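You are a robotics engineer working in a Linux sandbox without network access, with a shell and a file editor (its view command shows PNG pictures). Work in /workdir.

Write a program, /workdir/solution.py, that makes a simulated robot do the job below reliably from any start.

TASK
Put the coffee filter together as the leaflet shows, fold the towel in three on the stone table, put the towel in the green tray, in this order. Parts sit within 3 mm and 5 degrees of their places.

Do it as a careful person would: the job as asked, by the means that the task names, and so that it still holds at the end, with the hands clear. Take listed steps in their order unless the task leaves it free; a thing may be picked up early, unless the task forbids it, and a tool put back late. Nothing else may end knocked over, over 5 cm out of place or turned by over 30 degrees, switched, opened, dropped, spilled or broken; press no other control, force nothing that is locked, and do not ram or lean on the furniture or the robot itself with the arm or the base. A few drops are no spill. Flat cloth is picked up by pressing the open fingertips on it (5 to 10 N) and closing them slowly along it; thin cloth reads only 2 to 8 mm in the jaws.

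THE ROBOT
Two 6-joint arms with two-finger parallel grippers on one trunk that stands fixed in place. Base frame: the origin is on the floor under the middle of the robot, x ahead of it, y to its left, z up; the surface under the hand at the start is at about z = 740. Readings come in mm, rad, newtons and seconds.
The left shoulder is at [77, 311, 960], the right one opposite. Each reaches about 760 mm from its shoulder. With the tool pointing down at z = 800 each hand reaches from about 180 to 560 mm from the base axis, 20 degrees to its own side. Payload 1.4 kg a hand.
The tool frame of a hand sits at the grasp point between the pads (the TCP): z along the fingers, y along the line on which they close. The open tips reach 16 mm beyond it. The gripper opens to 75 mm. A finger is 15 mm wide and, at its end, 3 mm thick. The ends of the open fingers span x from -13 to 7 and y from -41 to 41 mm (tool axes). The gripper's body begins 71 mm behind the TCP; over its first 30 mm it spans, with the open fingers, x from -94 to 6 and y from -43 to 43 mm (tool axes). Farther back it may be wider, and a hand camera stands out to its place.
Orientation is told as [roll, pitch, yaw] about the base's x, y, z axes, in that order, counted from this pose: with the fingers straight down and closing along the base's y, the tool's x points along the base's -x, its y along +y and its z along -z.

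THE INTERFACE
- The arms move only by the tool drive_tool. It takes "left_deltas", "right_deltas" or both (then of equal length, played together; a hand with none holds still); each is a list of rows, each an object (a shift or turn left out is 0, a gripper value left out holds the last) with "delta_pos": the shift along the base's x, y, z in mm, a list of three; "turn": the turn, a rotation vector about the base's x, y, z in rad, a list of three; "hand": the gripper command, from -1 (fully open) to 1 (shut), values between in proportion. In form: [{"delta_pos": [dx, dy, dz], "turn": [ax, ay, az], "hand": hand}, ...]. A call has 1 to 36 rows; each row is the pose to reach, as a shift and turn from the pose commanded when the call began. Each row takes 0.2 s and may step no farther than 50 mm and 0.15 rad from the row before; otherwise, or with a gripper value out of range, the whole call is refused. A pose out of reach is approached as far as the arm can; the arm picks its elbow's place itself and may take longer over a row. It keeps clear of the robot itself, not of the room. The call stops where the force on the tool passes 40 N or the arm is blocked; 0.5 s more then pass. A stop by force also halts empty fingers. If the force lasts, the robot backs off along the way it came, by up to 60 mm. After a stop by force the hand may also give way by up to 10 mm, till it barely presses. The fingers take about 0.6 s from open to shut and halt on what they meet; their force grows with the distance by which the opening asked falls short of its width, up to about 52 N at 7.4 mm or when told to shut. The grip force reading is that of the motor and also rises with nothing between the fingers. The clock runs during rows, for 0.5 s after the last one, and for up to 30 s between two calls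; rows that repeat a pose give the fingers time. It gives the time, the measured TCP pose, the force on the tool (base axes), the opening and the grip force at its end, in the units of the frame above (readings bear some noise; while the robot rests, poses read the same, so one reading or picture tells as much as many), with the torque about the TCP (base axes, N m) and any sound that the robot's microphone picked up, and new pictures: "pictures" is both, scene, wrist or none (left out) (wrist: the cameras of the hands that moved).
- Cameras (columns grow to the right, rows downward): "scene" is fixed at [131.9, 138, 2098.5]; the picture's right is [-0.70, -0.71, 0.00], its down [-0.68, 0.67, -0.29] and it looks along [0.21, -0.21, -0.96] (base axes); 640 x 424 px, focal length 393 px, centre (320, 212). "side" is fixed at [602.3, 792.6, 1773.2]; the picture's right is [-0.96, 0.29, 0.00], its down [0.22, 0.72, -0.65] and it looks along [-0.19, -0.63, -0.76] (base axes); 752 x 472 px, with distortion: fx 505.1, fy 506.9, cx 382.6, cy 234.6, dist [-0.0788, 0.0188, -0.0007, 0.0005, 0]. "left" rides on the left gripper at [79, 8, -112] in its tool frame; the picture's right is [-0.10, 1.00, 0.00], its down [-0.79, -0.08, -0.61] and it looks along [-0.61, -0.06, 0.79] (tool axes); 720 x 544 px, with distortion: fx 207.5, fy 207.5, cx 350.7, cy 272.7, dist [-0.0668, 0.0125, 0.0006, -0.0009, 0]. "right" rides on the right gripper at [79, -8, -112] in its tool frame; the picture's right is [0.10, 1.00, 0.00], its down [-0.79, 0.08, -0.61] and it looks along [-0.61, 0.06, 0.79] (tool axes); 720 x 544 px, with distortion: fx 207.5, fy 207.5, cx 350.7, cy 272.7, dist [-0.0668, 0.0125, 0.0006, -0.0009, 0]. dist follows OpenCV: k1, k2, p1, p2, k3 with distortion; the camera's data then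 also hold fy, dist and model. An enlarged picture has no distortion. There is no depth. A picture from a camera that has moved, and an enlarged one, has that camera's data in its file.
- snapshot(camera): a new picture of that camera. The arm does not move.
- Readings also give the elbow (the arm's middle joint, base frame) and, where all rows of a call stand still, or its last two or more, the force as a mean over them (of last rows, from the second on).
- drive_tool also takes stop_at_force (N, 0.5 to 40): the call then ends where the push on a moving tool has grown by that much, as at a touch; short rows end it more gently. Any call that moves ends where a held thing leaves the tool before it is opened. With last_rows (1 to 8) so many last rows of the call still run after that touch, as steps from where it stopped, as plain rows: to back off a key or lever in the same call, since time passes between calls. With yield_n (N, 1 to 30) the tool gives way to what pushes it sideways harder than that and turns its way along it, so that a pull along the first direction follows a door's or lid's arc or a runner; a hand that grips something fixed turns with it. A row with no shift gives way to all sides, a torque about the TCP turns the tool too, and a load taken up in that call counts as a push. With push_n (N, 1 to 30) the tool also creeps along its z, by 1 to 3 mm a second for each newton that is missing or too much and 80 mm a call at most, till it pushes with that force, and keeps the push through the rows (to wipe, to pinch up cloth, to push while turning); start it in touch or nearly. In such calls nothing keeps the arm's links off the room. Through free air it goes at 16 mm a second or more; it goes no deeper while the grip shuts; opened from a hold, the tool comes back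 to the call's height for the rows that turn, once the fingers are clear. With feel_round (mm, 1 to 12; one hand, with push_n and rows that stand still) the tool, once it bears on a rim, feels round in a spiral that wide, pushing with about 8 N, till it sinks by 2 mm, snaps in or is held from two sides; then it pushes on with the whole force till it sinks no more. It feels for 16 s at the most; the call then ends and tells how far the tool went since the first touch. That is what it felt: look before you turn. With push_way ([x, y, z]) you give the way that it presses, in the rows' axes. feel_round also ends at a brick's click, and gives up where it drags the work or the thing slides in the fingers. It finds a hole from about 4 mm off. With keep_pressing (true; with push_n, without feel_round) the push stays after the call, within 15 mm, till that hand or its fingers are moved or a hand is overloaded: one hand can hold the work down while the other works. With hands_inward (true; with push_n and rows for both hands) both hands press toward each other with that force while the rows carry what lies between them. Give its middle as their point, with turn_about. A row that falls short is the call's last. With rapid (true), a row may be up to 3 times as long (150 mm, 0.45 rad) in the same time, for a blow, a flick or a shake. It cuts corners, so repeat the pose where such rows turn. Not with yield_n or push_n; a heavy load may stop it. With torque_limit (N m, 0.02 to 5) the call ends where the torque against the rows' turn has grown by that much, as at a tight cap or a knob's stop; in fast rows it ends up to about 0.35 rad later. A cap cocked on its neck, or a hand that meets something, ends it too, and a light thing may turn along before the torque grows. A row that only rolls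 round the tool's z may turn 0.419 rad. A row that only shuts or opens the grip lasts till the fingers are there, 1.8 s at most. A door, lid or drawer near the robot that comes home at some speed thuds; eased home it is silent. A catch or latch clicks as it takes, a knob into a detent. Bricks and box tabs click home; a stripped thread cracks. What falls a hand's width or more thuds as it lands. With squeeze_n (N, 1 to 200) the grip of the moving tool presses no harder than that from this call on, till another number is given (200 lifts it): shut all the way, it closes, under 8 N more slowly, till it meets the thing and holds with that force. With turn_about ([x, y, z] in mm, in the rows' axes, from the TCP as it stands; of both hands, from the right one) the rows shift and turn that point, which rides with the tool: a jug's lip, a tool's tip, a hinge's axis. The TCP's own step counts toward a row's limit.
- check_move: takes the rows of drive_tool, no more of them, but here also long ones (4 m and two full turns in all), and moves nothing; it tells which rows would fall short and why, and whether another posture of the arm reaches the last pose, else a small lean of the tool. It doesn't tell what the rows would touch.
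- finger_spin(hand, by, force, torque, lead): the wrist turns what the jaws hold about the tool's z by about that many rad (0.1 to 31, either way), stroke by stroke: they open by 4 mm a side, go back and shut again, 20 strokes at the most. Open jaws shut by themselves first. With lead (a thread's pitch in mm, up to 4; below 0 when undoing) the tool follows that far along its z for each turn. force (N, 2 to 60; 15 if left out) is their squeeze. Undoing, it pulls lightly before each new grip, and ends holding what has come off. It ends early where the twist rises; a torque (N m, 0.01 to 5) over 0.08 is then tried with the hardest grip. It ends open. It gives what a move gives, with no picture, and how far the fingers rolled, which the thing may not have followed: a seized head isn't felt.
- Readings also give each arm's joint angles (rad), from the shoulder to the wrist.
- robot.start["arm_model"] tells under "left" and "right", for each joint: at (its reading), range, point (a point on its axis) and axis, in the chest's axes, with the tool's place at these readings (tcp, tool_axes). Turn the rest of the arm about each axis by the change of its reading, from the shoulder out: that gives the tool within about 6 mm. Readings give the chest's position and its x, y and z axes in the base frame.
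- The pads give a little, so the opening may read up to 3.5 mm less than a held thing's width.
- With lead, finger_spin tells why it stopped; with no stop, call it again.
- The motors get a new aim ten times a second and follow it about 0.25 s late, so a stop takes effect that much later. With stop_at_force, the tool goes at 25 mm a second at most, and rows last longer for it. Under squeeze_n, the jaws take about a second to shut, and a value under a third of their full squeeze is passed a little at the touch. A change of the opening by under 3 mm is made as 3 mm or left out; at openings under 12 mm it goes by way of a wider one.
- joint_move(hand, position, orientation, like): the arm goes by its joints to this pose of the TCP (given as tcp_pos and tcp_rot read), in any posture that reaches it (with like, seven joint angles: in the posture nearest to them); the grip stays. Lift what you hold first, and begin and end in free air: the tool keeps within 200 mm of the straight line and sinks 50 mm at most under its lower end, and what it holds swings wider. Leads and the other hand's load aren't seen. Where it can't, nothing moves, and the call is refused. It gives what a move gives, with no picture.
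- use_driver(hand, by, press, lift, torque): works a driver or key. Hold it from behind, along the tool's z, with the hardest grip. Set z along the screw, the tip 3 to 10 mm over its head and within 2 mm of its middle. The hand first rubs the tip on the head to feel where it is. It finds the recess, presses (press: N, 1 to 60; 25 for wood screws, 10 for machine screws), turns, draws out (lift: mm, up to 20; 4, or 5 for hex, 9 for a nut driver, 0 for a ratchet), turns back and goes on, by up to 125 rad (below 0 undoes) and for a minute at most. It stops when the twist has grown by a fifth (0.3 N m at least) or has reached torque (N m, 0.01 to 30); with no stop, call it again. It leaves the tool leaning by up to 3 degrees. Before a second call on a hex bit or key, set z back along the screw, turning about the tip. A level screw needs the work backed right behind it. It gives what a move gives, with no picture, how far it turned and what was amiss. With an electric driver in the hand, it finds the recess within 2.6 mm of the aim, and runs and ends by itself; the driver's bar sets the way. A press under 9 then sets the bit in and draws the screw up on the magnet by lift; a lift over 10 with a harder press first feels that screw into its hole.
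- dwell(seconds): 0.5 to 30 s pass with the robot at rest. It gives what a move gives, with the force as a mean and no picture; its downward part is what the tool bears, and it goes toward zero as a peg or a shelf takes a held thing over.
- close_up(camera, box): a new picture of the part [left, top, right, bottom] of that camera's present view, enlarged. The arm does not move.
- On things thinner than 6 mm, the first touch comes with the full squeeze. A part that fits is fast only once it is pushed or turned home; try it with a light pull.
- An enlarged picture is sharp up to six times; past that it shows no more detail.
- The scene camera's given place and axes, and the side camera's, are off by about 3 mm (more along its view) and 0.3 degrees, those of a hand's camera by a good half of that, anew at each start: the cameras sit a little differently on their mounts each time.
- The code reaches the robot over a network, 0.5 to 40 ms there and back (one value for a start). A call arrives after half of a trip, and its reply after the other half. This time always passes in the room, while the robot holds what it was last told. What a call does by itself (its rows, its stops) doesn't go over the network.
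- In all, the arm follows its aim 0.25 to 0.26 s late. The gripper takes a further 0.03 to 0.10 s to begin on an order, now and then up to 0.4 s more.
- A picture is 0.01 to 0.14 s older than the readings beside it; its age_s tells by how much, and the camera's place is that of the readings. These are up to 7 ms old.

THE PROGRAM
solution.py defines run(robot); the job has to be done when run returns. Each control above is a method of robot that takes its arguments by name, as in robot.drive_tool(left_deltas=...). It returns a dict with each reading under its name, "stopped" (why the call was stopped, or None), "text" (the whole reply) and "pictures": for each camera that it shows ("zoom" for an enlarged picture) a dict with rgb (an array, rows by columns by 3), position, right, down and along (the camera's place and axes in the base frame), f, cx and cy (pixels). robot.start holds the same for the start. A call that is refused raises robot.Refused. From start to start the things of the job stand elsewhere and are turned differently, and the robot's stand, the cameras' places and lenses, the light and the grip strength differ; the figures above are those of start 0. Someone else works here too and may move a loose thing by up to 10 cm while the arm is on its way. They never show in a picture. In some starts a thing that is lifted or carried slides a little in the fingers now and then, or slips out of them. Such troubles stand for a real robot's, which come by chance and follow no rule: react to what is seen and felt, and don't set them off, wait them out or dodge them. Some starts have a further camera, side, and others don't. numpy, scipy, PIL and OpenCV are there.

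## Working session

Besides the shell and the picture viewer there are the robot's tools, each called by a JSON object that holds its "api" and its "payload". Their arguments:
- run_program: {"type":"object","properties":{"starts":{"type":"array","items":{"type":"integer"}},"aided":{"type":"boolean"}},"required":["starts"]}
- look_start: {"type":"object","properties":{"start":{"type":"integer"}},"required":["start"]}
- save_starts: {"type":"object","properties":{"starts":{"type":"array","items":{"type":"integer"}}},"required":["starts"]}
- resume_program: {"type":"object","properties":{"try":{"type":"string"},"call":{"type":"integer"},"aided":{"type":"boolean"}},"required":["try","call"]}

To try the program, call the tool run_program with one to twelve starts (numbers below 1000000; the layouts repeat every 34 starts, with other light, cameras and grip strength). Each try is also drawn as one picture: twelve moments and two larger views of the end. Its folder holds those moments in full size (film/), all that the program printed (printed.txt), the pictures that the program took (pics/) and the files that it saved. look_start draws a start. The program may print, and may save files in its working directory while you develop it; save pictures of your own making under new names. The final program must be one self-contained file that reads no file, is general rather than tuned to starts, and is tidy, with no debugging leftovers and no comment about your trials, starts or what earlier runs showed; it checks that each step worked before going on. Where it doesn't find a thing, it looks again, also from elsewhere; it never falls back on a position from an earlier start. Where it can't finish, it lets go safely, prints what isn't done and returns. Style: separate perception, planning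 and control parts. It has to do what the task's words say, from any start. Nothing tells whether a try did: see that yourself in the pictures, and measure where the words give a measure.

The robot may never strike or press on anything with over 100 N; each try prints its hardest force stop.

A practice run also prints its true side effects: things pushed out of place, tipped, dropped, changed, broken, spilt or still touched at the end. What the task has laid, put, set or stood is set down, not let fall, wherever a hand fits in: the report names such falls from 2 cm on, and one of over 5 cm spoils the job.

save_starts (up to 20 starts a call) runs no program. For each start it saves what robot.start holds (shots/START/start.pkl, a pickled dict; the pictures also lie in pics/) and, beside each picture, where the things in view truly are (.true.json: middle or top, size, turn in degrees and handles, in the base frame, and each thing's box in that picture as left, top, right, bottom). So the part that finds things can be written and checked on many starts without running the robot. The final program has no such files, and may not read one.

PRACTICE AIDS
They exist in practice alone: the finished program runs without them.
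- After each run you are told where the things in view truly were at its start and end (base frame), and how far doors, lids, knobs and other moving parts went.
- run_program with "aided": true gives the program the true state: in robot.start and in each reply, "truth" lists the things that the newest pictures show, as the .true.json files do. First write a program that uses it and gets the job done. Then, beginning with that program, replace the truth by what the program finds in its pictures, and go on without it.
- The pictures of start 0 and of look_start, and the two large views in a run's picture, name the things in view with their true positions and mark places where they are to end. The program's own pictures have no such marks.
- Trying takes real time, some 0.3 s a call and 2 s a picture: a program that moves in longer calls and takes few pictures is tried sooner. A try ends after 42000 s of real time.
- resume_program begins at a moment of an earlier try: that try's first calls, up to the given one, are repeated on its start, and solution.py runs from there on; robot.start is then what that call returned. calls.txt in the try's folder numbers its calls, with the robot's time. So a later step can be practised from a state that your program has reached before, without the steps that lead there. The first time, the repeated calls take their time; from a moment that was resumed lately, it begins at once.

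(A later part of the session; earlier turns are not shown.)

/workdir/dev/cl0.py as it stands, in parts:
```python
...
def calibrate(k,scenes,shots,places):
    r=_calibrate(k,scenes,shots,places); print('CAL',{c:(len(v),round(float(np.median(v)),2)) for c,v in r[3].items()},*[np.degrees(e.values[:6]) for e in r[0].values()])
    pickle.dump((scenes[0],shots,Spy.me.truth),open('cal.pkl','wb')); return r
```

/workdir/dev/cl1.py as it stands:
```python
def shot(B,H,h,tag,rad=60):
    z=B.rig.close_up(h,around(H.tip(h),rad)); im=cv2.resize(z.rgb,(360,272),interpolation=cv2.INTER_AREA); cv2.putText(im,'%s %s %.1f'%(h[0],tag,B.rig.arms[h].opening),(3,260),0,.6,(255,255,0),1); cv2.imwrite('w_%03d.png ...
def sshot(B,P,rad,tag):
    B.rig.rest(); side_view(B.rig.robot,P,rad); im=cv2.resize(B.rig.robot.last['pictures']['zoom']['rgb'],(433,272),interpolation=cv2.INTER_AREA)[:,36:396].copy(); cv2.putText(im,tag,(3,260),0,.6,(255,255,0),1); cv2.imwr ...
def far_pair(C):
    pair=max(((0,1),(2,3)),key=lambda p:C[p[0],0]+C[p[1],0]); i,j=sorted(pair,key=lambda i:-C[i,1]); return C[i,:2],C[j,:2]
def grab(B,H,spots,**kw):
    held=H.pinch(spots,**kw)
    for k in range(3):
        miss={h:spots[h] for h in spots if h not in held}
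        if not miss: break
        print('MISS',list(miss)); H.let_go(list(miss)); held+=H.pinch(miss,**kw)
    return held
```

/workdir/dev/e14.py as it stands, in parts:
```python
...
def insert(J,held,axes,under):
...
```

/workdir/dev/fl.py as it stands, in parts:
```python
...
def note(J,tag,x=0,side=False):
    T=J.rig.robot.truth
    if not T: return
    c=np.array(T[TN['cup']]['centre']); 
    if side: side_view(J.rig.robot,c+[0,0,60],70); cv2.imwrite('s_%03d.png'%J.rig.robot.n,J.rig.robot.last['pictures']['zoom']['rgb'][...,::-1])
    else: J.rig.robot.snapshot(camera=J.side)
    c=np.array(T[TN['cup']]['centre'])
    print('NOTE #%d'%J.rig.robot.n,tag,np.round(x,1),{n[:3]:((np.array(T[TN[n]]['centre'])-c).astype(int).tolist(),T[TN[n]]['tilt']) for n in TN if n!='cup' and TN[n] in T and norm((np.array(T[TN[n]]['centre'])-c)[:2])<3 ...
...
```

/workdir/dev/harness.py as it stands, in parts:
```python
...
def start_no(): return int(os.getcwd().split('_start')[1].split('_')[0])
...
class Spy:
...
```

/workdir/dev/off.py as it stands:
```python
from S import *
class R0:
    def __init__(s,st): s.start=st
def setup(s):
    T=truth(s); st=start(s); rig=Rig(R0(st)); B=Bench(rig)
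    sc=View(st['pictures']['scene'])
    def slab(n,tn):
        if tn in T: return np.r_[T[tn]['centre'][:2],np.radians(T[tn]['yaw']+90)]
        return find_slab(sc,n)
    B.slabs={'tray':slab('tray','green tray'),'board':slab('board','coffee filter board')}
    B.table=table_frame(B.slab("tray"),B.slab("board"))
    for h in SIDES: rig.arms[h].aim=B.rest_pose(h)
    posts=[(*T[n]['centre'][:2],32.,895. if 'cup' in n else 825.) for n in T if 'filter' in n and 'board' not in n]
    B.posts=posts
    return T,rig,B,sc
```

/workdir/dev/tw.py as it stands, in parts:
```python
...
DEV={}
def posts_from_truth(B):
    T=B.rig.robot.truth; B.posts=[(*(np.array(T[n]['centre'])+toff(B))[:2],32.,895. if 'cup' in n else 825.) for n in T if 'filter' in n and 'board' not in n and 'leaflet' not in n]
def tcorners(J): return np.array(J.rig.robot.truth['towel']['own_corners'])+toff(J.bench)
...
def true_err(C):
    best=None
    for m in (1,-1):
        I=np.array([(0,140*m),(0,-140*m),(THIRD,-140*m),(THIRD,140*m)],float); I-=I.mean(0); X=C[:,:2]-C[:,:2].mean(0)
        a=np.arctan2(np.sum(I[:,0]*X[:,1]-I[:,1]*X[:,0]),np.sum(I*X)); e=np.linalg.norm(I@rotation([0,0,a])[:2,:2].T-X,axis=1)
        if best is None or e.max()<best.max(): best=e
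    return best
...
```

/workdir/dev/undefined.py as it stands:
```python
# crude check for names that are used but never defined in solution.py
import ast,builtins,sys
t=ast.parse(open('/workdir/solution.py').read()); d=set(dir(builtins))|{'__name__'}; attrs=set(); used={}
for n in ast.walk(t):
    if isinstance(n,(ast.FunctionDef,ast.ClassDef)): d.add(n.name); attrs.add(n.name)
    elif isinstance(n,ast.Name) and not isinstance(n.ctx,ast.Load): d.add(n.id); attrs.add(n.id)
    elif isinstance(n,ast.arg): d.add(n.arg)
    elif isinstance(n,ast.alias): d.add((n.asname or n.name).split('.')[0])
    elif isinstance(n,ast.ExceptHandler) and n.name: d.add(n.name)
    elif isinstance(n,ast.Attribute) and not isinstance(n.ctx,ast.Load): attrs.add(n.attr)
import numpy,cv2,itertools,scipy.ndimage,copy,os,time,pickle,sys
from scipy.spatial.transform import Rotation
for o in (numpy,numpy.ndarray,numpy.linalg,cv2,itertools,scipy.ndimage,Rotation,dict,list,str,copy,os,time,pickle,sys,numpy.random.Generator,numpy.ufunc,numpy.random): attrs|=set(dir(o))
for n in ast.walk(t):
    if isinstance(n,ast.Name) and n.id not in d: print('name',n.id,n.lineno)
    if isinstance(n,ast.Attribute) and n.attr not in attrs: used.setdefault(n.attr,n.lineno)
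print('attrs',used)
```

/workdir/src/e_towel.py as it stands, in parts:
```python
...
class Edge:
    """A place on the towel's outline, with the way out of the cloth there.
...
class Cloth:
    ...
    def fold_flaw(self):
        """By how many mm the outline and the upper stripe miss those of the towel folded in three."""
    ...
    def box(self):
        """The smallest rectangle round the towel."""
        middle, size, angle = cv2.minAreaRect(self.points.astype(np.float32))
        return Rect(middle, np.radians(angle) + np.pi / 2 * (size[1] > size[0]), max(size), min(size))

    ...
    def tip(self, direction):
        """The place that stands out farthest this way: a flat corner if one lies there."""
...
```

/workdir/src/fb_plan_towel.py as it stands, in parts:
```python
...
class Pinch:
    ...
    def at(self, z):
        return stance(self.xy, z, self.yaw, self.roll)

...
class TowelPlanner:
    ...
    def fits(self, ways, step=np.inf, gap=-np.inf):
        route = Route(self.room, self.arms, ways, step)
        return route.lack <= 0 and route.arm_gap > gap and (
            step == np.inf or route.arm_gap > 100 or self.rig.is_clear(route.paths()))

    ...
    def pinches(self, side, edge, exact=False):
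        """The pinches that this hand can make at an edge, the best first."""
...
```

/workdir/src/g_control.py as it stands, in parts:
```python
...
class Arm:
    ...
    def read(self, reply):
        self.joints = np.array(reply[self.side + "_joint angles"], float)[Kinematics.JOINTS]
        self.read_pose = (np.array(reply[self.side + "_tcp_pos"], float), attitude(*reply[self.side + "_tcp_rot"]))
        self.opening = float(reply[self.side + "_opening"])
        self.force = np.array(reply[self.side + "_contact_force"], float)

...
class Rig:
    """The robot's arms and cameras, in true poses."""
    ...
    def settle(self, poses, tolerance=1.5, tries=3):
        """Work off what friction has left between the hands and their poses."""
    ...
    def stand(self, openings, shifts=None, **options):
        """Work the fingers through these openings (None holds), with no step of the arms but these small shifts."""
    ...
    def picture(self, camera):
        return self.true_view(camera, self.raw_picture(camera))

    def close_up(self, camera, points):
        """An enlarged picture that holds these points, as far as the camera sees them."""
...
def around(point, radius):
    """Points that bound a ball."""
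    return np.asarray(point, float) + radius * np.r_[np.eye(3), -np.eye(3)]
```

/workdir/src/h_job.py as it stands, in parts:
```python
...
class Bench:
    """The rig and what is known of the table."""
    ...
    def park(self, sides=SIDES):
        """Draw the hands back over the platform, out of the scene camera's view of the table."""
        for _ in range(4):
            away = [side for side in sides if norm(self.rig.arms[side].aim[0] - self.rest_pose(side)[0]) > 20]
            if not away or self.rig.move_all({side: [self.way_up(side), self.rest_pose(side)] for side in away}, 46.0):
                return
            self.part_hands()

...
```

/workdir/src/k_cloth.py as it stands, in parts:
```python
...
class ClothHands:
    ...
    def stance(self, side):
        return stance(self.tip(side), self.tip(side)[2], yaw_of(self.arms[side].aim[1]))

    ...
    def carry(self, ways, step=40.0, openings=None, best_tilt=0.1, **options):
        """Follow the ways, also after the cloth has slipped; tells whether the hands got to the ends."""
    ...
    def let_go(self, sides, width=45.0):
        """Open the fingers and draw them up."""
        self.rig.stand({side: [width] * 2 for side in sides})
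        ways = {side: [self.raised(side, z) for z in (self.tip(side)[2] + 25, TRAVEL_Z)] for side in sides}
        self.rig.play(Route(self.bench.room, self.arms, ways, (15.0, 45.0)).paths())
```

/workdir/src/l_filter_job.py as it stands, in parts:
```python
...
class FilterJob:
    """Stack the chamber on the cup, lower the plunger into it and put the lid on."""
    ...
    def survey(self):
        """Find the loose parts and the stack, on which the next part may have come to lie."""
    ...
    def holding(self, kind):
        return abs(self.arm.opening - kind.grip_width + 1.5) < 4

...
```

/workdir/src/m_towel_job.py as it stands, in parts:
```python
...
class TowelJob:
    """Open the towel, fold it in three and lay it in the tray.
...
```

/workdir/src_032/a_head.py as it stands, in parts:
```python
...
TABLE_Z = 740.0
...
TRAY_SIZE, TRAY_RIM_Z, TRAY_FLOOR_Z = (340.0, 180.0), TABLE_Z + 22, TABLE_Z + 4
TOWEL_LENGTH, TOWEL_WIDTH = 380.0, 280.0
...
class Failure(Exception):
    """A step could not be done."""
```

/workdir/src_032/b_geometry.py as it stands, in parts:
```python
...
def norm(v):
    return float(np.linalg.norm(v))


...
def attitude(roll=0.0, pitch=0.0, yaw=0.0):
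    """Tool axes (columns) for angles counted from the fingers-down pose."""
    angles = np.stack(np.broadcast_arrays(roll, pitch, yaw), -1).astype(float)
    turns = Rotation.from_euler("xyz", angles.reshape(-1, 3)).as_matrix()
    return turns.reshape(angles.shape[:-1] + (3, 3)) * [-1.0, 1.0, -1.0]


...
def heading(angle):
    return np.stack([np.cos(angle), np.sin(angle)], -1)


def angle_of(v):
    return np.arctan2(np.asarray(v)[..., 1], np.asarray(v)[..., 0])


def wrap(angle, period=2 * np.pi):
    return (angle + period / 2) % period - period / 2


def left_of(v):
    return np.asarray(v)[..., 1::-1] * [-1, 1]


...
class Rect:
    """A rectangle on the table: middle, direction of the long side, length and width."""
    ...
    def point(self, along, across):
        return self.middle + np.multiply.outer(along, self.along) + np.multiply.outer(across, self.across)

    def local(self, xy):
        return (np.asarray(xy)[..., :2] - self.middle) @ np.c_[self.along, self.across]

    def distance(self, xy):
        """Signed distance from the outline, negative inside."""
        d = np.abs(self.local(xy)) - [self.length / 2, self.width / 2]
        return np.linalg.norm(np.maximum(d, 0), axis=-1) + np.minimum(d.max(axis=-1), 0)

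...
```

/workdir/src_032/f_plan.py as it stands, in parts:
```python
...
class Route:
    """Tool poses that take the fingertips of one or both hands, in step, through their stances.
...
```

```bash
cd /workdir/dev; cat > t39.py <<'P'
from off import *
def posts(B):
    b=B.slab('board'); s=np.sign(b.along@B.table.along); B.posts=[(*b.point(s*70,0),32.,895.)]
for s in range(34):
    T,rig,B,sc=setup(s); posts(B); rig.is_clear=lambda p:True
    t=B.slab('tray'); a=t.along*np.sign(t.along[0]); out=''
    for sg in (1,-1):   # outer side: jaws = sg*draw
        draw=-a; yaw=wrap(angle_of(sg*draw)-np.pi/2)
        for along,z,rolls in ((-210,1035,(0.25,.5,.75,1.,1.2)),(-210,995,(0.25,.5,.75,1.,1.2)),(118,758,(.25,0,-.25,-.5))):
            best='  --   '
            for roll in rolls:
                r=Route(B.room,rig.arms,{'right':[stance(t.middle+along*draw,z,yaw,-sg*roll)]},np.inf,0.0)
                rig.arms['right'].aim=(r.poses['right'][0][0],attitude(0,0,0)); r=Route(B.room,rig.arms,{'right':[stance(t.middle+along*draw,z,yaw,-sg*roll)]},np.inf,0.0)
                if r.lack<=0 and abs(r.tilts['right'][0])<.16: best='%5.2f/%.1f'%(roll,r.tilts['right'][0]); break
            out+=' '+best
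        out+='  | yaw %.1f  '%yaw
    print('%2d'%s,t.middle.round(),out,flush=True)
P
timeout 550 python3 t39.py
```

```text
 0 [ 346. -455.]   0.50/-0.0  0.25/-0.1 -0.50/-0.2  | yaw 1.7    0.50/-0.0  0.50/-0.0  0.25/-0.0  | yaw -1.4  
 1 [ 370. -391.]   0.50/-0.0  0.50/-0.0  0.25/-0.0  | yaw 1.2    0.50/-0.0  0.50/-0.0  0.25/0.1  | yaw -1.9  
 2 [ 387. -386.]   0.50/-0.0  0.50/-0.0  0.25/-0.0  | yaw 1.5    0.75/-0.0  0.50/-0.0  0.25/-0.0  | yaw -1.6  
 3 [ 417. -341.]   0.75/-0.0  0.50/-0.0  0.25/-0.0  | yaw 1.6    0.75/-0.0  0.50/-0.0  0.25/-0.0  | yaw -1.5  
 4 [ 393. -372.]   0.50/-0.0  0.50/-0.0  0.25/-0.0  | yaw 1.4    0.75/-0.0  0.50/-0.0  0.25/-0.0  | yaw -1.7  
 5 [ 441. -485.]   0.75/-0.0  0.75/-0.0   --     | yaw 1.8    1.00/-0.0  0.75/0.0  0.25/-0.0  | yaw -1.3  
 6 [ 435. -289.]   0.75/-0.0  0.75/-0.0  0.25/-0.0  | yaw 1.7    0.75/-0.0  0.75/-0.0  0.25/-0.0  | yaw -1.5  
 7 [ 413. -200.]   0.75/-0.0  0.75/-0.0  0.25/-0.0  | yaw 1.6    0.75/-0.0  0.50/-0.0  0.25/-0.0  | yaw -1.5  
 8 [ 418. -310.]   0.75/-0.0  0.50/-0.0  0.25/-0.0  | yaw 1.7    0.75/-0.0  0.50/-0.0  0.25/-0.0  | yaw -1.4  
 9 [ 454. -383.]   0.75/-0.0  0.75/-0.0  0.25/-0.1  | yaw 1.7    0.75/-0.0  0.75/-0.0  0.25/-0.0  | yaw -1.4  
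10 [ 386. -439.]   0.75/-0.0  0.50/-0.0  0.25/-0.0  | yaw 1.3    0.75/-0.0  0.50/-0.0  0.25/-0.0  | yaw -1.8  
11 [ 370. -419.]   0.50/-0.0  0.50/-0.0  0.00/-0.2  | yaw 1.6    0.50/0.0  0.50/-0.0  0.25/-0.0  | yaw -1.5  
12 [ 337. -246.]   0.50/-0.0  0.25/-0.0  0.00/0.0  | yaw 1.6    0.50/-0.0  0.25/-0.0  0.00/-0.0  | yaw -1.6  
13 [ 450. -303.]   0.75/-0.0  0.75/-0.0  0.25/-0.0  | yaw 1.3    0.75/-0.0  0.75/-0.0  0.25/-0.0  | yaw -1.8  
14 [  35. -461.]   0.25/-0.0  0.25/-0.0   --     | yaw 0.8    0.25/-0.0  0.25/-0.0   --     | yaw -2.3  
15 [ 411. -299.]   0.75/-0.0  0.50/-0.0  0.25/-0.0  | yaw 1.5    0.75/-0.0  0.50/-0.0  0.25/-0.0  | yaw -1.7  
16 [ 406. -389.]   0.75/-0.0  0.50/-0.0  0.25/-0.0  | yaw 1.4    0.75/-0.0  0.50/-0.0  0.25/-0.0  | yaw -1.7  
17 [ 376. -465.]   0.50/-0.0  0.50/-0.0 -0.25/-0.1  | yaw 1.6    0.75/-0.0  0.50/-0.0  0.25/-0.0  | yaw -1.6  
18 [ 370. -239.]   0.50/-0.0  0.50/-0.0  0.25/-0.0  | yaw 1.3    0.50/-0.0  0.25/-0.1 -0.25/-0.1  | yaw -1.8  
19 [ 380. -394.]   0.50/-0.0  0.50/-0.0  0.25/-0.2  | yaw 1.7    0.50/0.0  0.50/-0.0  0.25/-0.0  | yaw -1.5  
20 [ 427. -311.]   0.75/-0.0  0.75/-0.0  0.25/-0.0  | yaw 1.5    0.75/-0.0  0.50/-0.1  0.25/-0.0  | yaw -1.6  
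21 [ 420. -183.]   0.75/-0.0  0.75/-0.0  0.25/-0.0  | yaw 1.6    0.75/-0.0  0.50/-0.1  0.25/-0.0  | yaw -1.5  
22 [ 420. -320.]   0.50/-0.1  0.50/-0.0  0.25/-0.1  | yaw 1.9    0.75/-0.0  0.50/0.0  0.25/-0.0  | yaw -1.3  
23 [ 361. -253.]   0.50/-0.0  0.50/-0.0  0.25/-0.0  | yaw 1.4    0.50/-0.0  0.25/-0.1  0.00/-0.0  | yaw -1.8  
24 [ 377. -311.]   0.50/-0.0  0.50/-0.0  0.25/-0.0  | yaw 1.7    0.50/-0.0  0.50/-0.0  0.25/-0.0  | yaw -1.4  
25 [ 403. -402.]   0.50/-0.0  0.50/-0.0 -0.25/-0.2  | yaw 1.8    0.75/-0.0  0.50/-0.0  0.25/-0.0  | yaw -1.3  
26 [ 384. -338.]   0.50/-0.0  0.50/-0.0  0.25/-0.0  | yaw 1.5    0.50/-0.0  0.50/-0.0  0.25/-0.0  | yaw -1.6  
27 [ 430. -336.]   0.75/-0.0  0.50/-0.0  0.25/-0.0  | yaw 1.6    0.75/-0.0  0.75/-0.0  0.25/-0.0  | yaw -1.5  
28 [ 416. -289.]   0.75/-0.0  0.50/-0.0  0.25/-0.0  | yaw 1.7    0.75/-0.0  0.50/-0.0  0.25/-0.0  | yaw -1.5  
29 [ 374. -399.]   0.50/-0.0  0.50/-0.0  0.25/-0.0  | yaw 1.4    0.50/-0.0  0.50/-0.0  0.25/0.0  | yaw -1.7  
30 [ 423. -274.]   0.75/-0.0  0.50/-0.0  0.25/-0.0  | yaw 1.6    0.75/-0.0  0.50/-0.0  0.25/-0.0  | yaw -1.5  
31 [ 404. -340.]   0.75/-0.0  0.50/-0.0  0.25/-0.0  | yaw 1.5    0.75/-0.0  0.50/-0.0  0.25/-0.0  | yaw -1.6  
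32 [ 141. -505.]   0.25/-0.0  0.25/-0.0   --     | yaw 1.0    0.25/-0.0  0.25/-0.0   --     | yaw -2.1  
33 [ 363. -196.]   0.50/-0.0  0.50/-0.0  0.00/-0.0  | yaw 1.6    0.50/-0.0  0.50/-0.0  0.00/-0.0  | yaw -1.6  
```

```bash
cd /workdir/dev; cat > e23.py <<'P'
_FI,_TI=FilterJob.__init__,TowelJob.__init__
def dev_fi(self,B): _FI(self,B); FD['J']=self
FilterJob.__init__=dev_fi
_ih=FilterJob.in_hand
def dev_ih(self,held,*a):
    r=_ih(self,held,*a)
    if r is None or r is held or norm(r.centre-held.centre)>4: print('INHAND #%d'%self.rig.robot.n,held.kind.name,'lost' if r is None else 'unseen' if r is held else r.centre-held.centre)
    return r
FilterJob.in_hand=dev_ih
PV=[dict(bite=36,roll=.22,push=7),dict(bite=48,roll=.2,push=7),dict(bite=60,roll=.16,push=7),dict(bite=48,roll=.2,push=13),dict(bite=56,roll=.32,push=7)]
def plan(J,box,target,floor,V,draws):
    P=J.planner; choices=[]; bite=V['bite']; last=148-bite; top=floor+TOWEL_WIDTH-bite
    for end in (1,-1):
        e=Edge(box.point(end*box.length/2,0),end*box.along,layers=3)
        for p in P.pinches('right',e,True):
            jaws=left_of(heading(p.yaw)); outer=np.sign(e.outward@jaws); skid=p.xy-(e.point-outer*jaws*14)
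            p.width=8+bite; p.roll=-V['roll']*outer; p.sweep=-outer*jaws*p.width/2; p.xy=e.point-outer*jaws*(bite-8)/2+skid; grip=p.xy+p.sweep
            for rank,(high,low,draw) in enumerate(itertools.product((.25,.5,.75,1.),(.25,0,-.25),draws)):
                high,low=-outer*high,-outer*low; yaw=p.yaw+wrap(angle_of(draw)-angle_of(e.outward)); f=V['first']
                way=[stance(grip-45*e.outward,TABLE_Z+75,p.yaw,p.roll),stance(grip-100*e.outward,top+60,p.yaw,high if abs(high)<.3 else np.sign(high)*.3)]+[
                  stance(target.middle+a*draw,z,yaw,r) for a,z,r in ((f,top+60,high),(f,top+12,high),(min(f+top-floor-30,last-25),floor+45,low),(last-20,floor+38,low),(last,floor+14,low))]
                r=Route(P.room,P.arms,{'right':[p.at(TABLE_Z)]+way},np.inf,0.0)
                if r.lack<=0: t=r.tilts['right']; choices.append((abs(t[2:]).max()+abs(t[0])/2+rank/150,p,way,draw,t))
    for _,p,way,draw,t in sorted(choices,key=by_worth):
        if P.fits({'right':p.way()+way},60.): return p,way,draw,t
    raise Failure('no way')
def packet_frame(J,cloth,outward):
    """indices: head bottom, head top, tail bottom, tail top"""
    C=tcorners(J); st=max(cloth.stripes,key=lambda s:s.length); top=min((0,2),key=lambda i:norm((C[i]+C[i+1])[:2]/2-st.middle)); bot=2-top
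    o=lambda i:sorted((i,i+1),key=lambda k:-C[k,:2]@outward); (hb,tb),(ht,tt)=o(bot),o(top); return [hb,ht,tb,tt]
def trial(J,cloth):
    B,H,rig=J.bench,J.hands,J.rig; spy=rig.robot; k=DEV['k']=DEV.get('k',start_no())+1; box=cloth.box(); tray=B.slab('tray'); inside=tray.distance(box.middle)<0
    V=dict(PV[k%5]); DEV['m']=m=DEV.get('m',start_no())+(not inside); V['wipe']=(k//2)%2; V['first']=-150 if inside else (-145,-195,-195)[m%3]
    if inside:
        L=J.planner.lane; target=Rect(L.point(-140,-15),L.angle+np.pi/2,340,180); floor=TABLE_Z; draws=(target.along,-target.along)
    else: target=tray; floor=TRAY_FLOOR_Z; draws=(-tray.along*np.sign(tray.along[0]),)
    p,way,draw,tilts=plan(J,box,target,floor,V,draws); e=p.edge; idx=packet_frame(J,cloth,e.outward); C0=tcorners(J)[idx]
    F=Rect(e.point,angle_of(e.outward),0,0); tag='#%d %s b%d r%.2f p%d'%(spy.n,'OUT' if inside else 'IN ',V['bite'],V['roll'],V['push'])
    H.carry({'right':p.way()},(45.,40.,14.),{'right':p.width}); rig.settle({'right':rig.arms['right'].aim},2.,1)
    sh=np.r_[np.zeros(8),np.linspace(0,1,10),1]
    rig.stand({'right':p.width*(1-sh)},{'right':np.outer(np.r_[sh[1:],1],at(p.sweep,0))},push_n=float(V['push']),push_way=[0,0,-1],squeeze_n=32.)
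    op0=rig.arms['right'].opening; z0=H.tip('right')[2]-740; shot(B,H,'right','shut %d'%start_no(),55)
    H.carry({'right':way[:1]},25.,best_tilt=0.); op1=rig.arms['right'].opening
    v=rig.close_up('right',around(at(e.point-25*e.outward,770),95)); C1=tcorners(J)[idx]; tip=H.tip('right'); d=np.linalg.norm(C1-tip,axis=1)
    good=d[0]<88 and d[1]<88 and norm(C1[0]-C0[0])>25
    pickle.dump((v,e.point,e.outward,tip,B.table_colours['right'],C0,C1,op1,good,tag),open('lift_%03d.pkl'%spy.n,'wb'))
    print('CATCH',tag,'edges',F.local(C0[:2])[:,0].astype(int),'op %.1f>%.1f z%.0f'%(op0,op1,z0),'dist',d[:2].astype(int),'z',(C1[:2,2]-740).astype(int),'moved %d'%norm(C1[0]-C0[0]),'GOOD' if good else 'BAD')
    T=Rect(target.middle,angle_of(draw),0,0); loc=lambda:np.c_[T.local(tcorners(J)[idx]),tcorners(J)[idx][:,2]-740].astype(int).tolist()
    if not good:
        H.carry({'right':[stance(p.xy+p.sweep,TABLE_Z+12,p.yaw,p.roll)]},20.); H.let_go(['right'],32.); return
    H.carry({'right':way[1:3]},25.,best_tilt=0.); rig.picture('scene'); tip=H.tip('right'); over=(np.array(loc())-np.r_[T.local(tip),tip[2]-740]).astype(int).tolist()
    print('OVER',tag,'op',rig.arms['right'].opening,'roll %.2f tilt %.2f'%(way[2][4],tilts[3]),over)
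    H.carry({'right':way[3:]},25.,best_tilt=0.); rig.picture('scene'); held=loc()
    if V['wipe']:
        rig.stand({'right':[14.]*2}); s=H.stance('right'); s[4]=way[-1][4]
        H.carry({'right':[np.r_[s[:2]+o*draw,floor+z,s[3:]] for o,z in ((4,10),(V['bite']-6,10),(V['bite']-4,32))]},12.,best_tilt=0.); H.let_go(['right'],20.)
    else: H.let_go(['right'],32.)
    rig.picture('scene'); print('LAID',tag,'f%d w%d'%(V['first'],V['wipe']),loc(),'err',true_err(tcorners(J))[idx].astype(int),'before',true_err(np.array([C0[idx.index(i)] for i in range(4)]))[idx].astype(int))
    print('HELD',tag,held)
_ft=TowelJob.from_table
def dev_ft(self):
    if self.folded:
        cloth=self.survey()
        if cloth.fold_flaw()<45 and true_err(tcorners(self)).max()<48 and cloth.stripes:
            try: trial(self,cloth); return False
            except Failure as f:
                print('NOWAY',f)
                if self.hands.holding(): raise
        self.folded=False
    return _ft(self)
TowelJob.from_table=dev_ft
def run(robot):
    spy=Spy(robot); B=Bench(Rig(spy)); B.calibrate()
    try: F=FilterJob(B); F.run(); note(F,'END')
    except Failure as f: print('FILTERFAIL',f); posts_from_truth(B)
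    B.park(); DEV['limit']=spy.t+1000; J=DEV['J']=TowelJob(B)
    try: J.run()
    except SystemError: print('DONE time')
P
./mk.sh harness.py cl0.py cl1.py fl.py tw.py e23.py; python3 undefined.py; cat mk.sh z_wrap.py; cat > /tmp/t.py <<'P'
import sys; sys.path.insert(0,'/workdir/dev')
from off import *
src=open('/workdir/dev/e23.py').read(); exec(src[src.index('PV='):src.index('def packet_frame')])
for s in (1,2,3,5,6,9,12,17,21,25):
    T,rig,B,sc=setup(s); b=B.slab('board'); B.posts=[(*b.point(np.sign(b.along@B.table.along)*70,0),32.,895.)]; rig.is_clear=lambda p:True
    J=TowelJob(B); L=J.planner.lane; tray=B.slab('tray'); box=Rect(L.point(-170,0),L.angle+np.pi/2,285,130); out=[]
    for V in (dict(PV[2],first=-195),dict(PV[0],first=-145)):
        t=time.time()
        try: p,way,draw,tl=plan(J,box,tray,744,V,(-tray.along*np.sign(tray.along[0]),)); out.append((np.round([p.edge.outward[1],way[2][4],way[-1][4],abs(tl[2:]).max(),tl[0]],2),round(time.time()-t,1)))
        except Failure: out.append('none')
    target=Rect(L.point(-140,-15),L.angle+np.pi/2,340,180)
    try: p,way,draw,tl=plan(J,Rect(tray.middle,tray.angle,282,130),target,740,dict(PV[1],first=-150),(target.along,-target.along)); out.append(np.round([p.edge.outward[0],draw[1],abs(tl[2:]).max(),tl[0]],2))
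    except Failure: out.append('none')
    print(s,*out)
P
python3 /tmp/t.py
```

```text
name draw_cloth 2604
attrs {'ModuleType': 2499, 'co_name': 2682, 'mid': 2534, 'snapshot': 2575, 'f_code': 2682, 'dwell': 1472, 'drive_tool': 1528, 'format_exc': 2767, 'check_move': 1598, 'extract_tb': 2650}
#!/bin/bash
# usage: mk.sh [dev files...] -> solution.py = src/*.py + dev files
cd /workdir/dev; if [ $# -gt 0 ]; then cat $(LC_ALL=C ls ../src/*.py) "$@" z_wrap.py; else cat $(LC_ALL=C ls ../src/*.py); fi > /workdir/solution.py; python3 -m py_compile /workdir/solution.py

_run=run
def run(robot):
    import traceback
    try: _run(robot)
    except Exception: print('EXC',traceback.format_exc())
1 (array([-1.  ,  0.5 ,  0.25,  0.05, -0.  ]), 0.1) (array([-1.  ,  0.5 ,  0.25,  0.1 , -0.  ]), 0.1) [-0.94 -1.    0.    0.15]
2 (array([-1.  ,  0.5 ,  0.25,  0.1 , -0.  ]), 0.1) (array([-1.  ,  0.5 ,  0.25,  0.2 , -0.  ]), 0.1) [-1. -1.  0. -0.]
3 (array([-1.  ,  0.5 ,  0.25,  0.15, -0.  ]), 0.1) (array([-1.  ,  0.5 ,  0.25,  0.2 , -0.  ]), 0.1) [-1. -1.  0. -0.]
5 (array([-1.  ,  0.75,  0.25,  0.15, -0.  ]), 0.1) (array([-1.  ,  0.75,  0.25,  0.2 , -0.  ]), 0.1) [-0.97 -1.    0.1  -0.  ]
6 (array([-1.  ,  0.75,  0.25,  0.25, -0.  ]), 0.1) (array([-1.  ,  0.5 ,  0.25,  0.3 , -0.  ]), 0.1) [-1. -1.  0. -0.]
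9 (array([-1.  ,  0.75,  0.25,  0.2 , -0.  ]), 0.1) (array([-1.  ,  0.75,  0.25,  0.25, -0.  ]), 0.1) [-0.99 -1.    0.   -0.  ]
12 (array([-1. ,  0.5,  0. ,  0.1, -0. ]), 0.0) (array([-1. ,  0.5,  0. ,  0.2, -0. ]), 0.0) none
17 (array([-1.  ,  0.5 ,  0.25,  0.05, -0.  ]), 0.1) (array([-1.  ,  0.5 ,  0.25,  0.15, -0.  ]), 0.1) [-1. -1.  0. -0.]
21 (array([-1.  ,  0.5 ,  0.25,  0.5 , -0.  ]), 0.0) (array([-1.  ,  0.5 ,  0.25,  0.5 , -0.  ]), 0.0) [-1.   1.   0.6 -0. ]
25 (array([-1.  ,  0.5 ,  0.25,  0.1 , -0.  ]), 0.1) (array([-1.  ,  0.5 ,  0.25,  0.15, -0.  ]), 0.1) [-0.97 -1.    0.   -0.  ]
```

```bash
cd /workdir/dev; sed -i 's/choices.append((abs(t\[2:\]).max()+abs(t\[0\])\/2/choices.append((abs(t[3:]).max()+abs(t[2])\/4+abs(t[0])\/2/' e23.py; ./mk.sh harness.py cl0.py cl1.py fl.py tw.py e23.py; python3 /tmp/t.py | head -5
```

```text
1 (array([-1.  ,  0.5 ,  0.25,  0.05, -0.  ]), 0.1) (array([-1. ,  0.5,  0. ,  0.1, -0. ]), 0.1) [-0.94 -1.    0.    0.15]
2 (array([-1.  ,  0.5 ,  0.25,  0.1 , -0.  ]), 0.1) (array([-1.  ,  0.5 ,  0.25,  0.2 , -0.  ]), 0.1) [-1. -1.  0. -0.]
3 (array([-1.  ,  0.75,  0.25,  0.15, -0.  ]), 0.1) (array([-1.  ,  0.5 ,  0.25,  0.2 , -0.  ]), 0.1) [-1. -1.  0. -0.]
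5 (array([-1.  ,  1.  ,  0.25,  0.15, -0.  ]), 0.1) (array([-1.  ,  0.75,  0.25,  0.2 , -0.  ]), 0.1) [-0.97 -1.    0.1  -0.  ]
6 (array([-1.  ,  0.75,  0.25,  0.25, -0.  ]), 0.0) (array([-1.  ,  0.5 ,  0.25,  0.3 , -0.  ]), 0.0) [-1. -1.  0. -0.]
```

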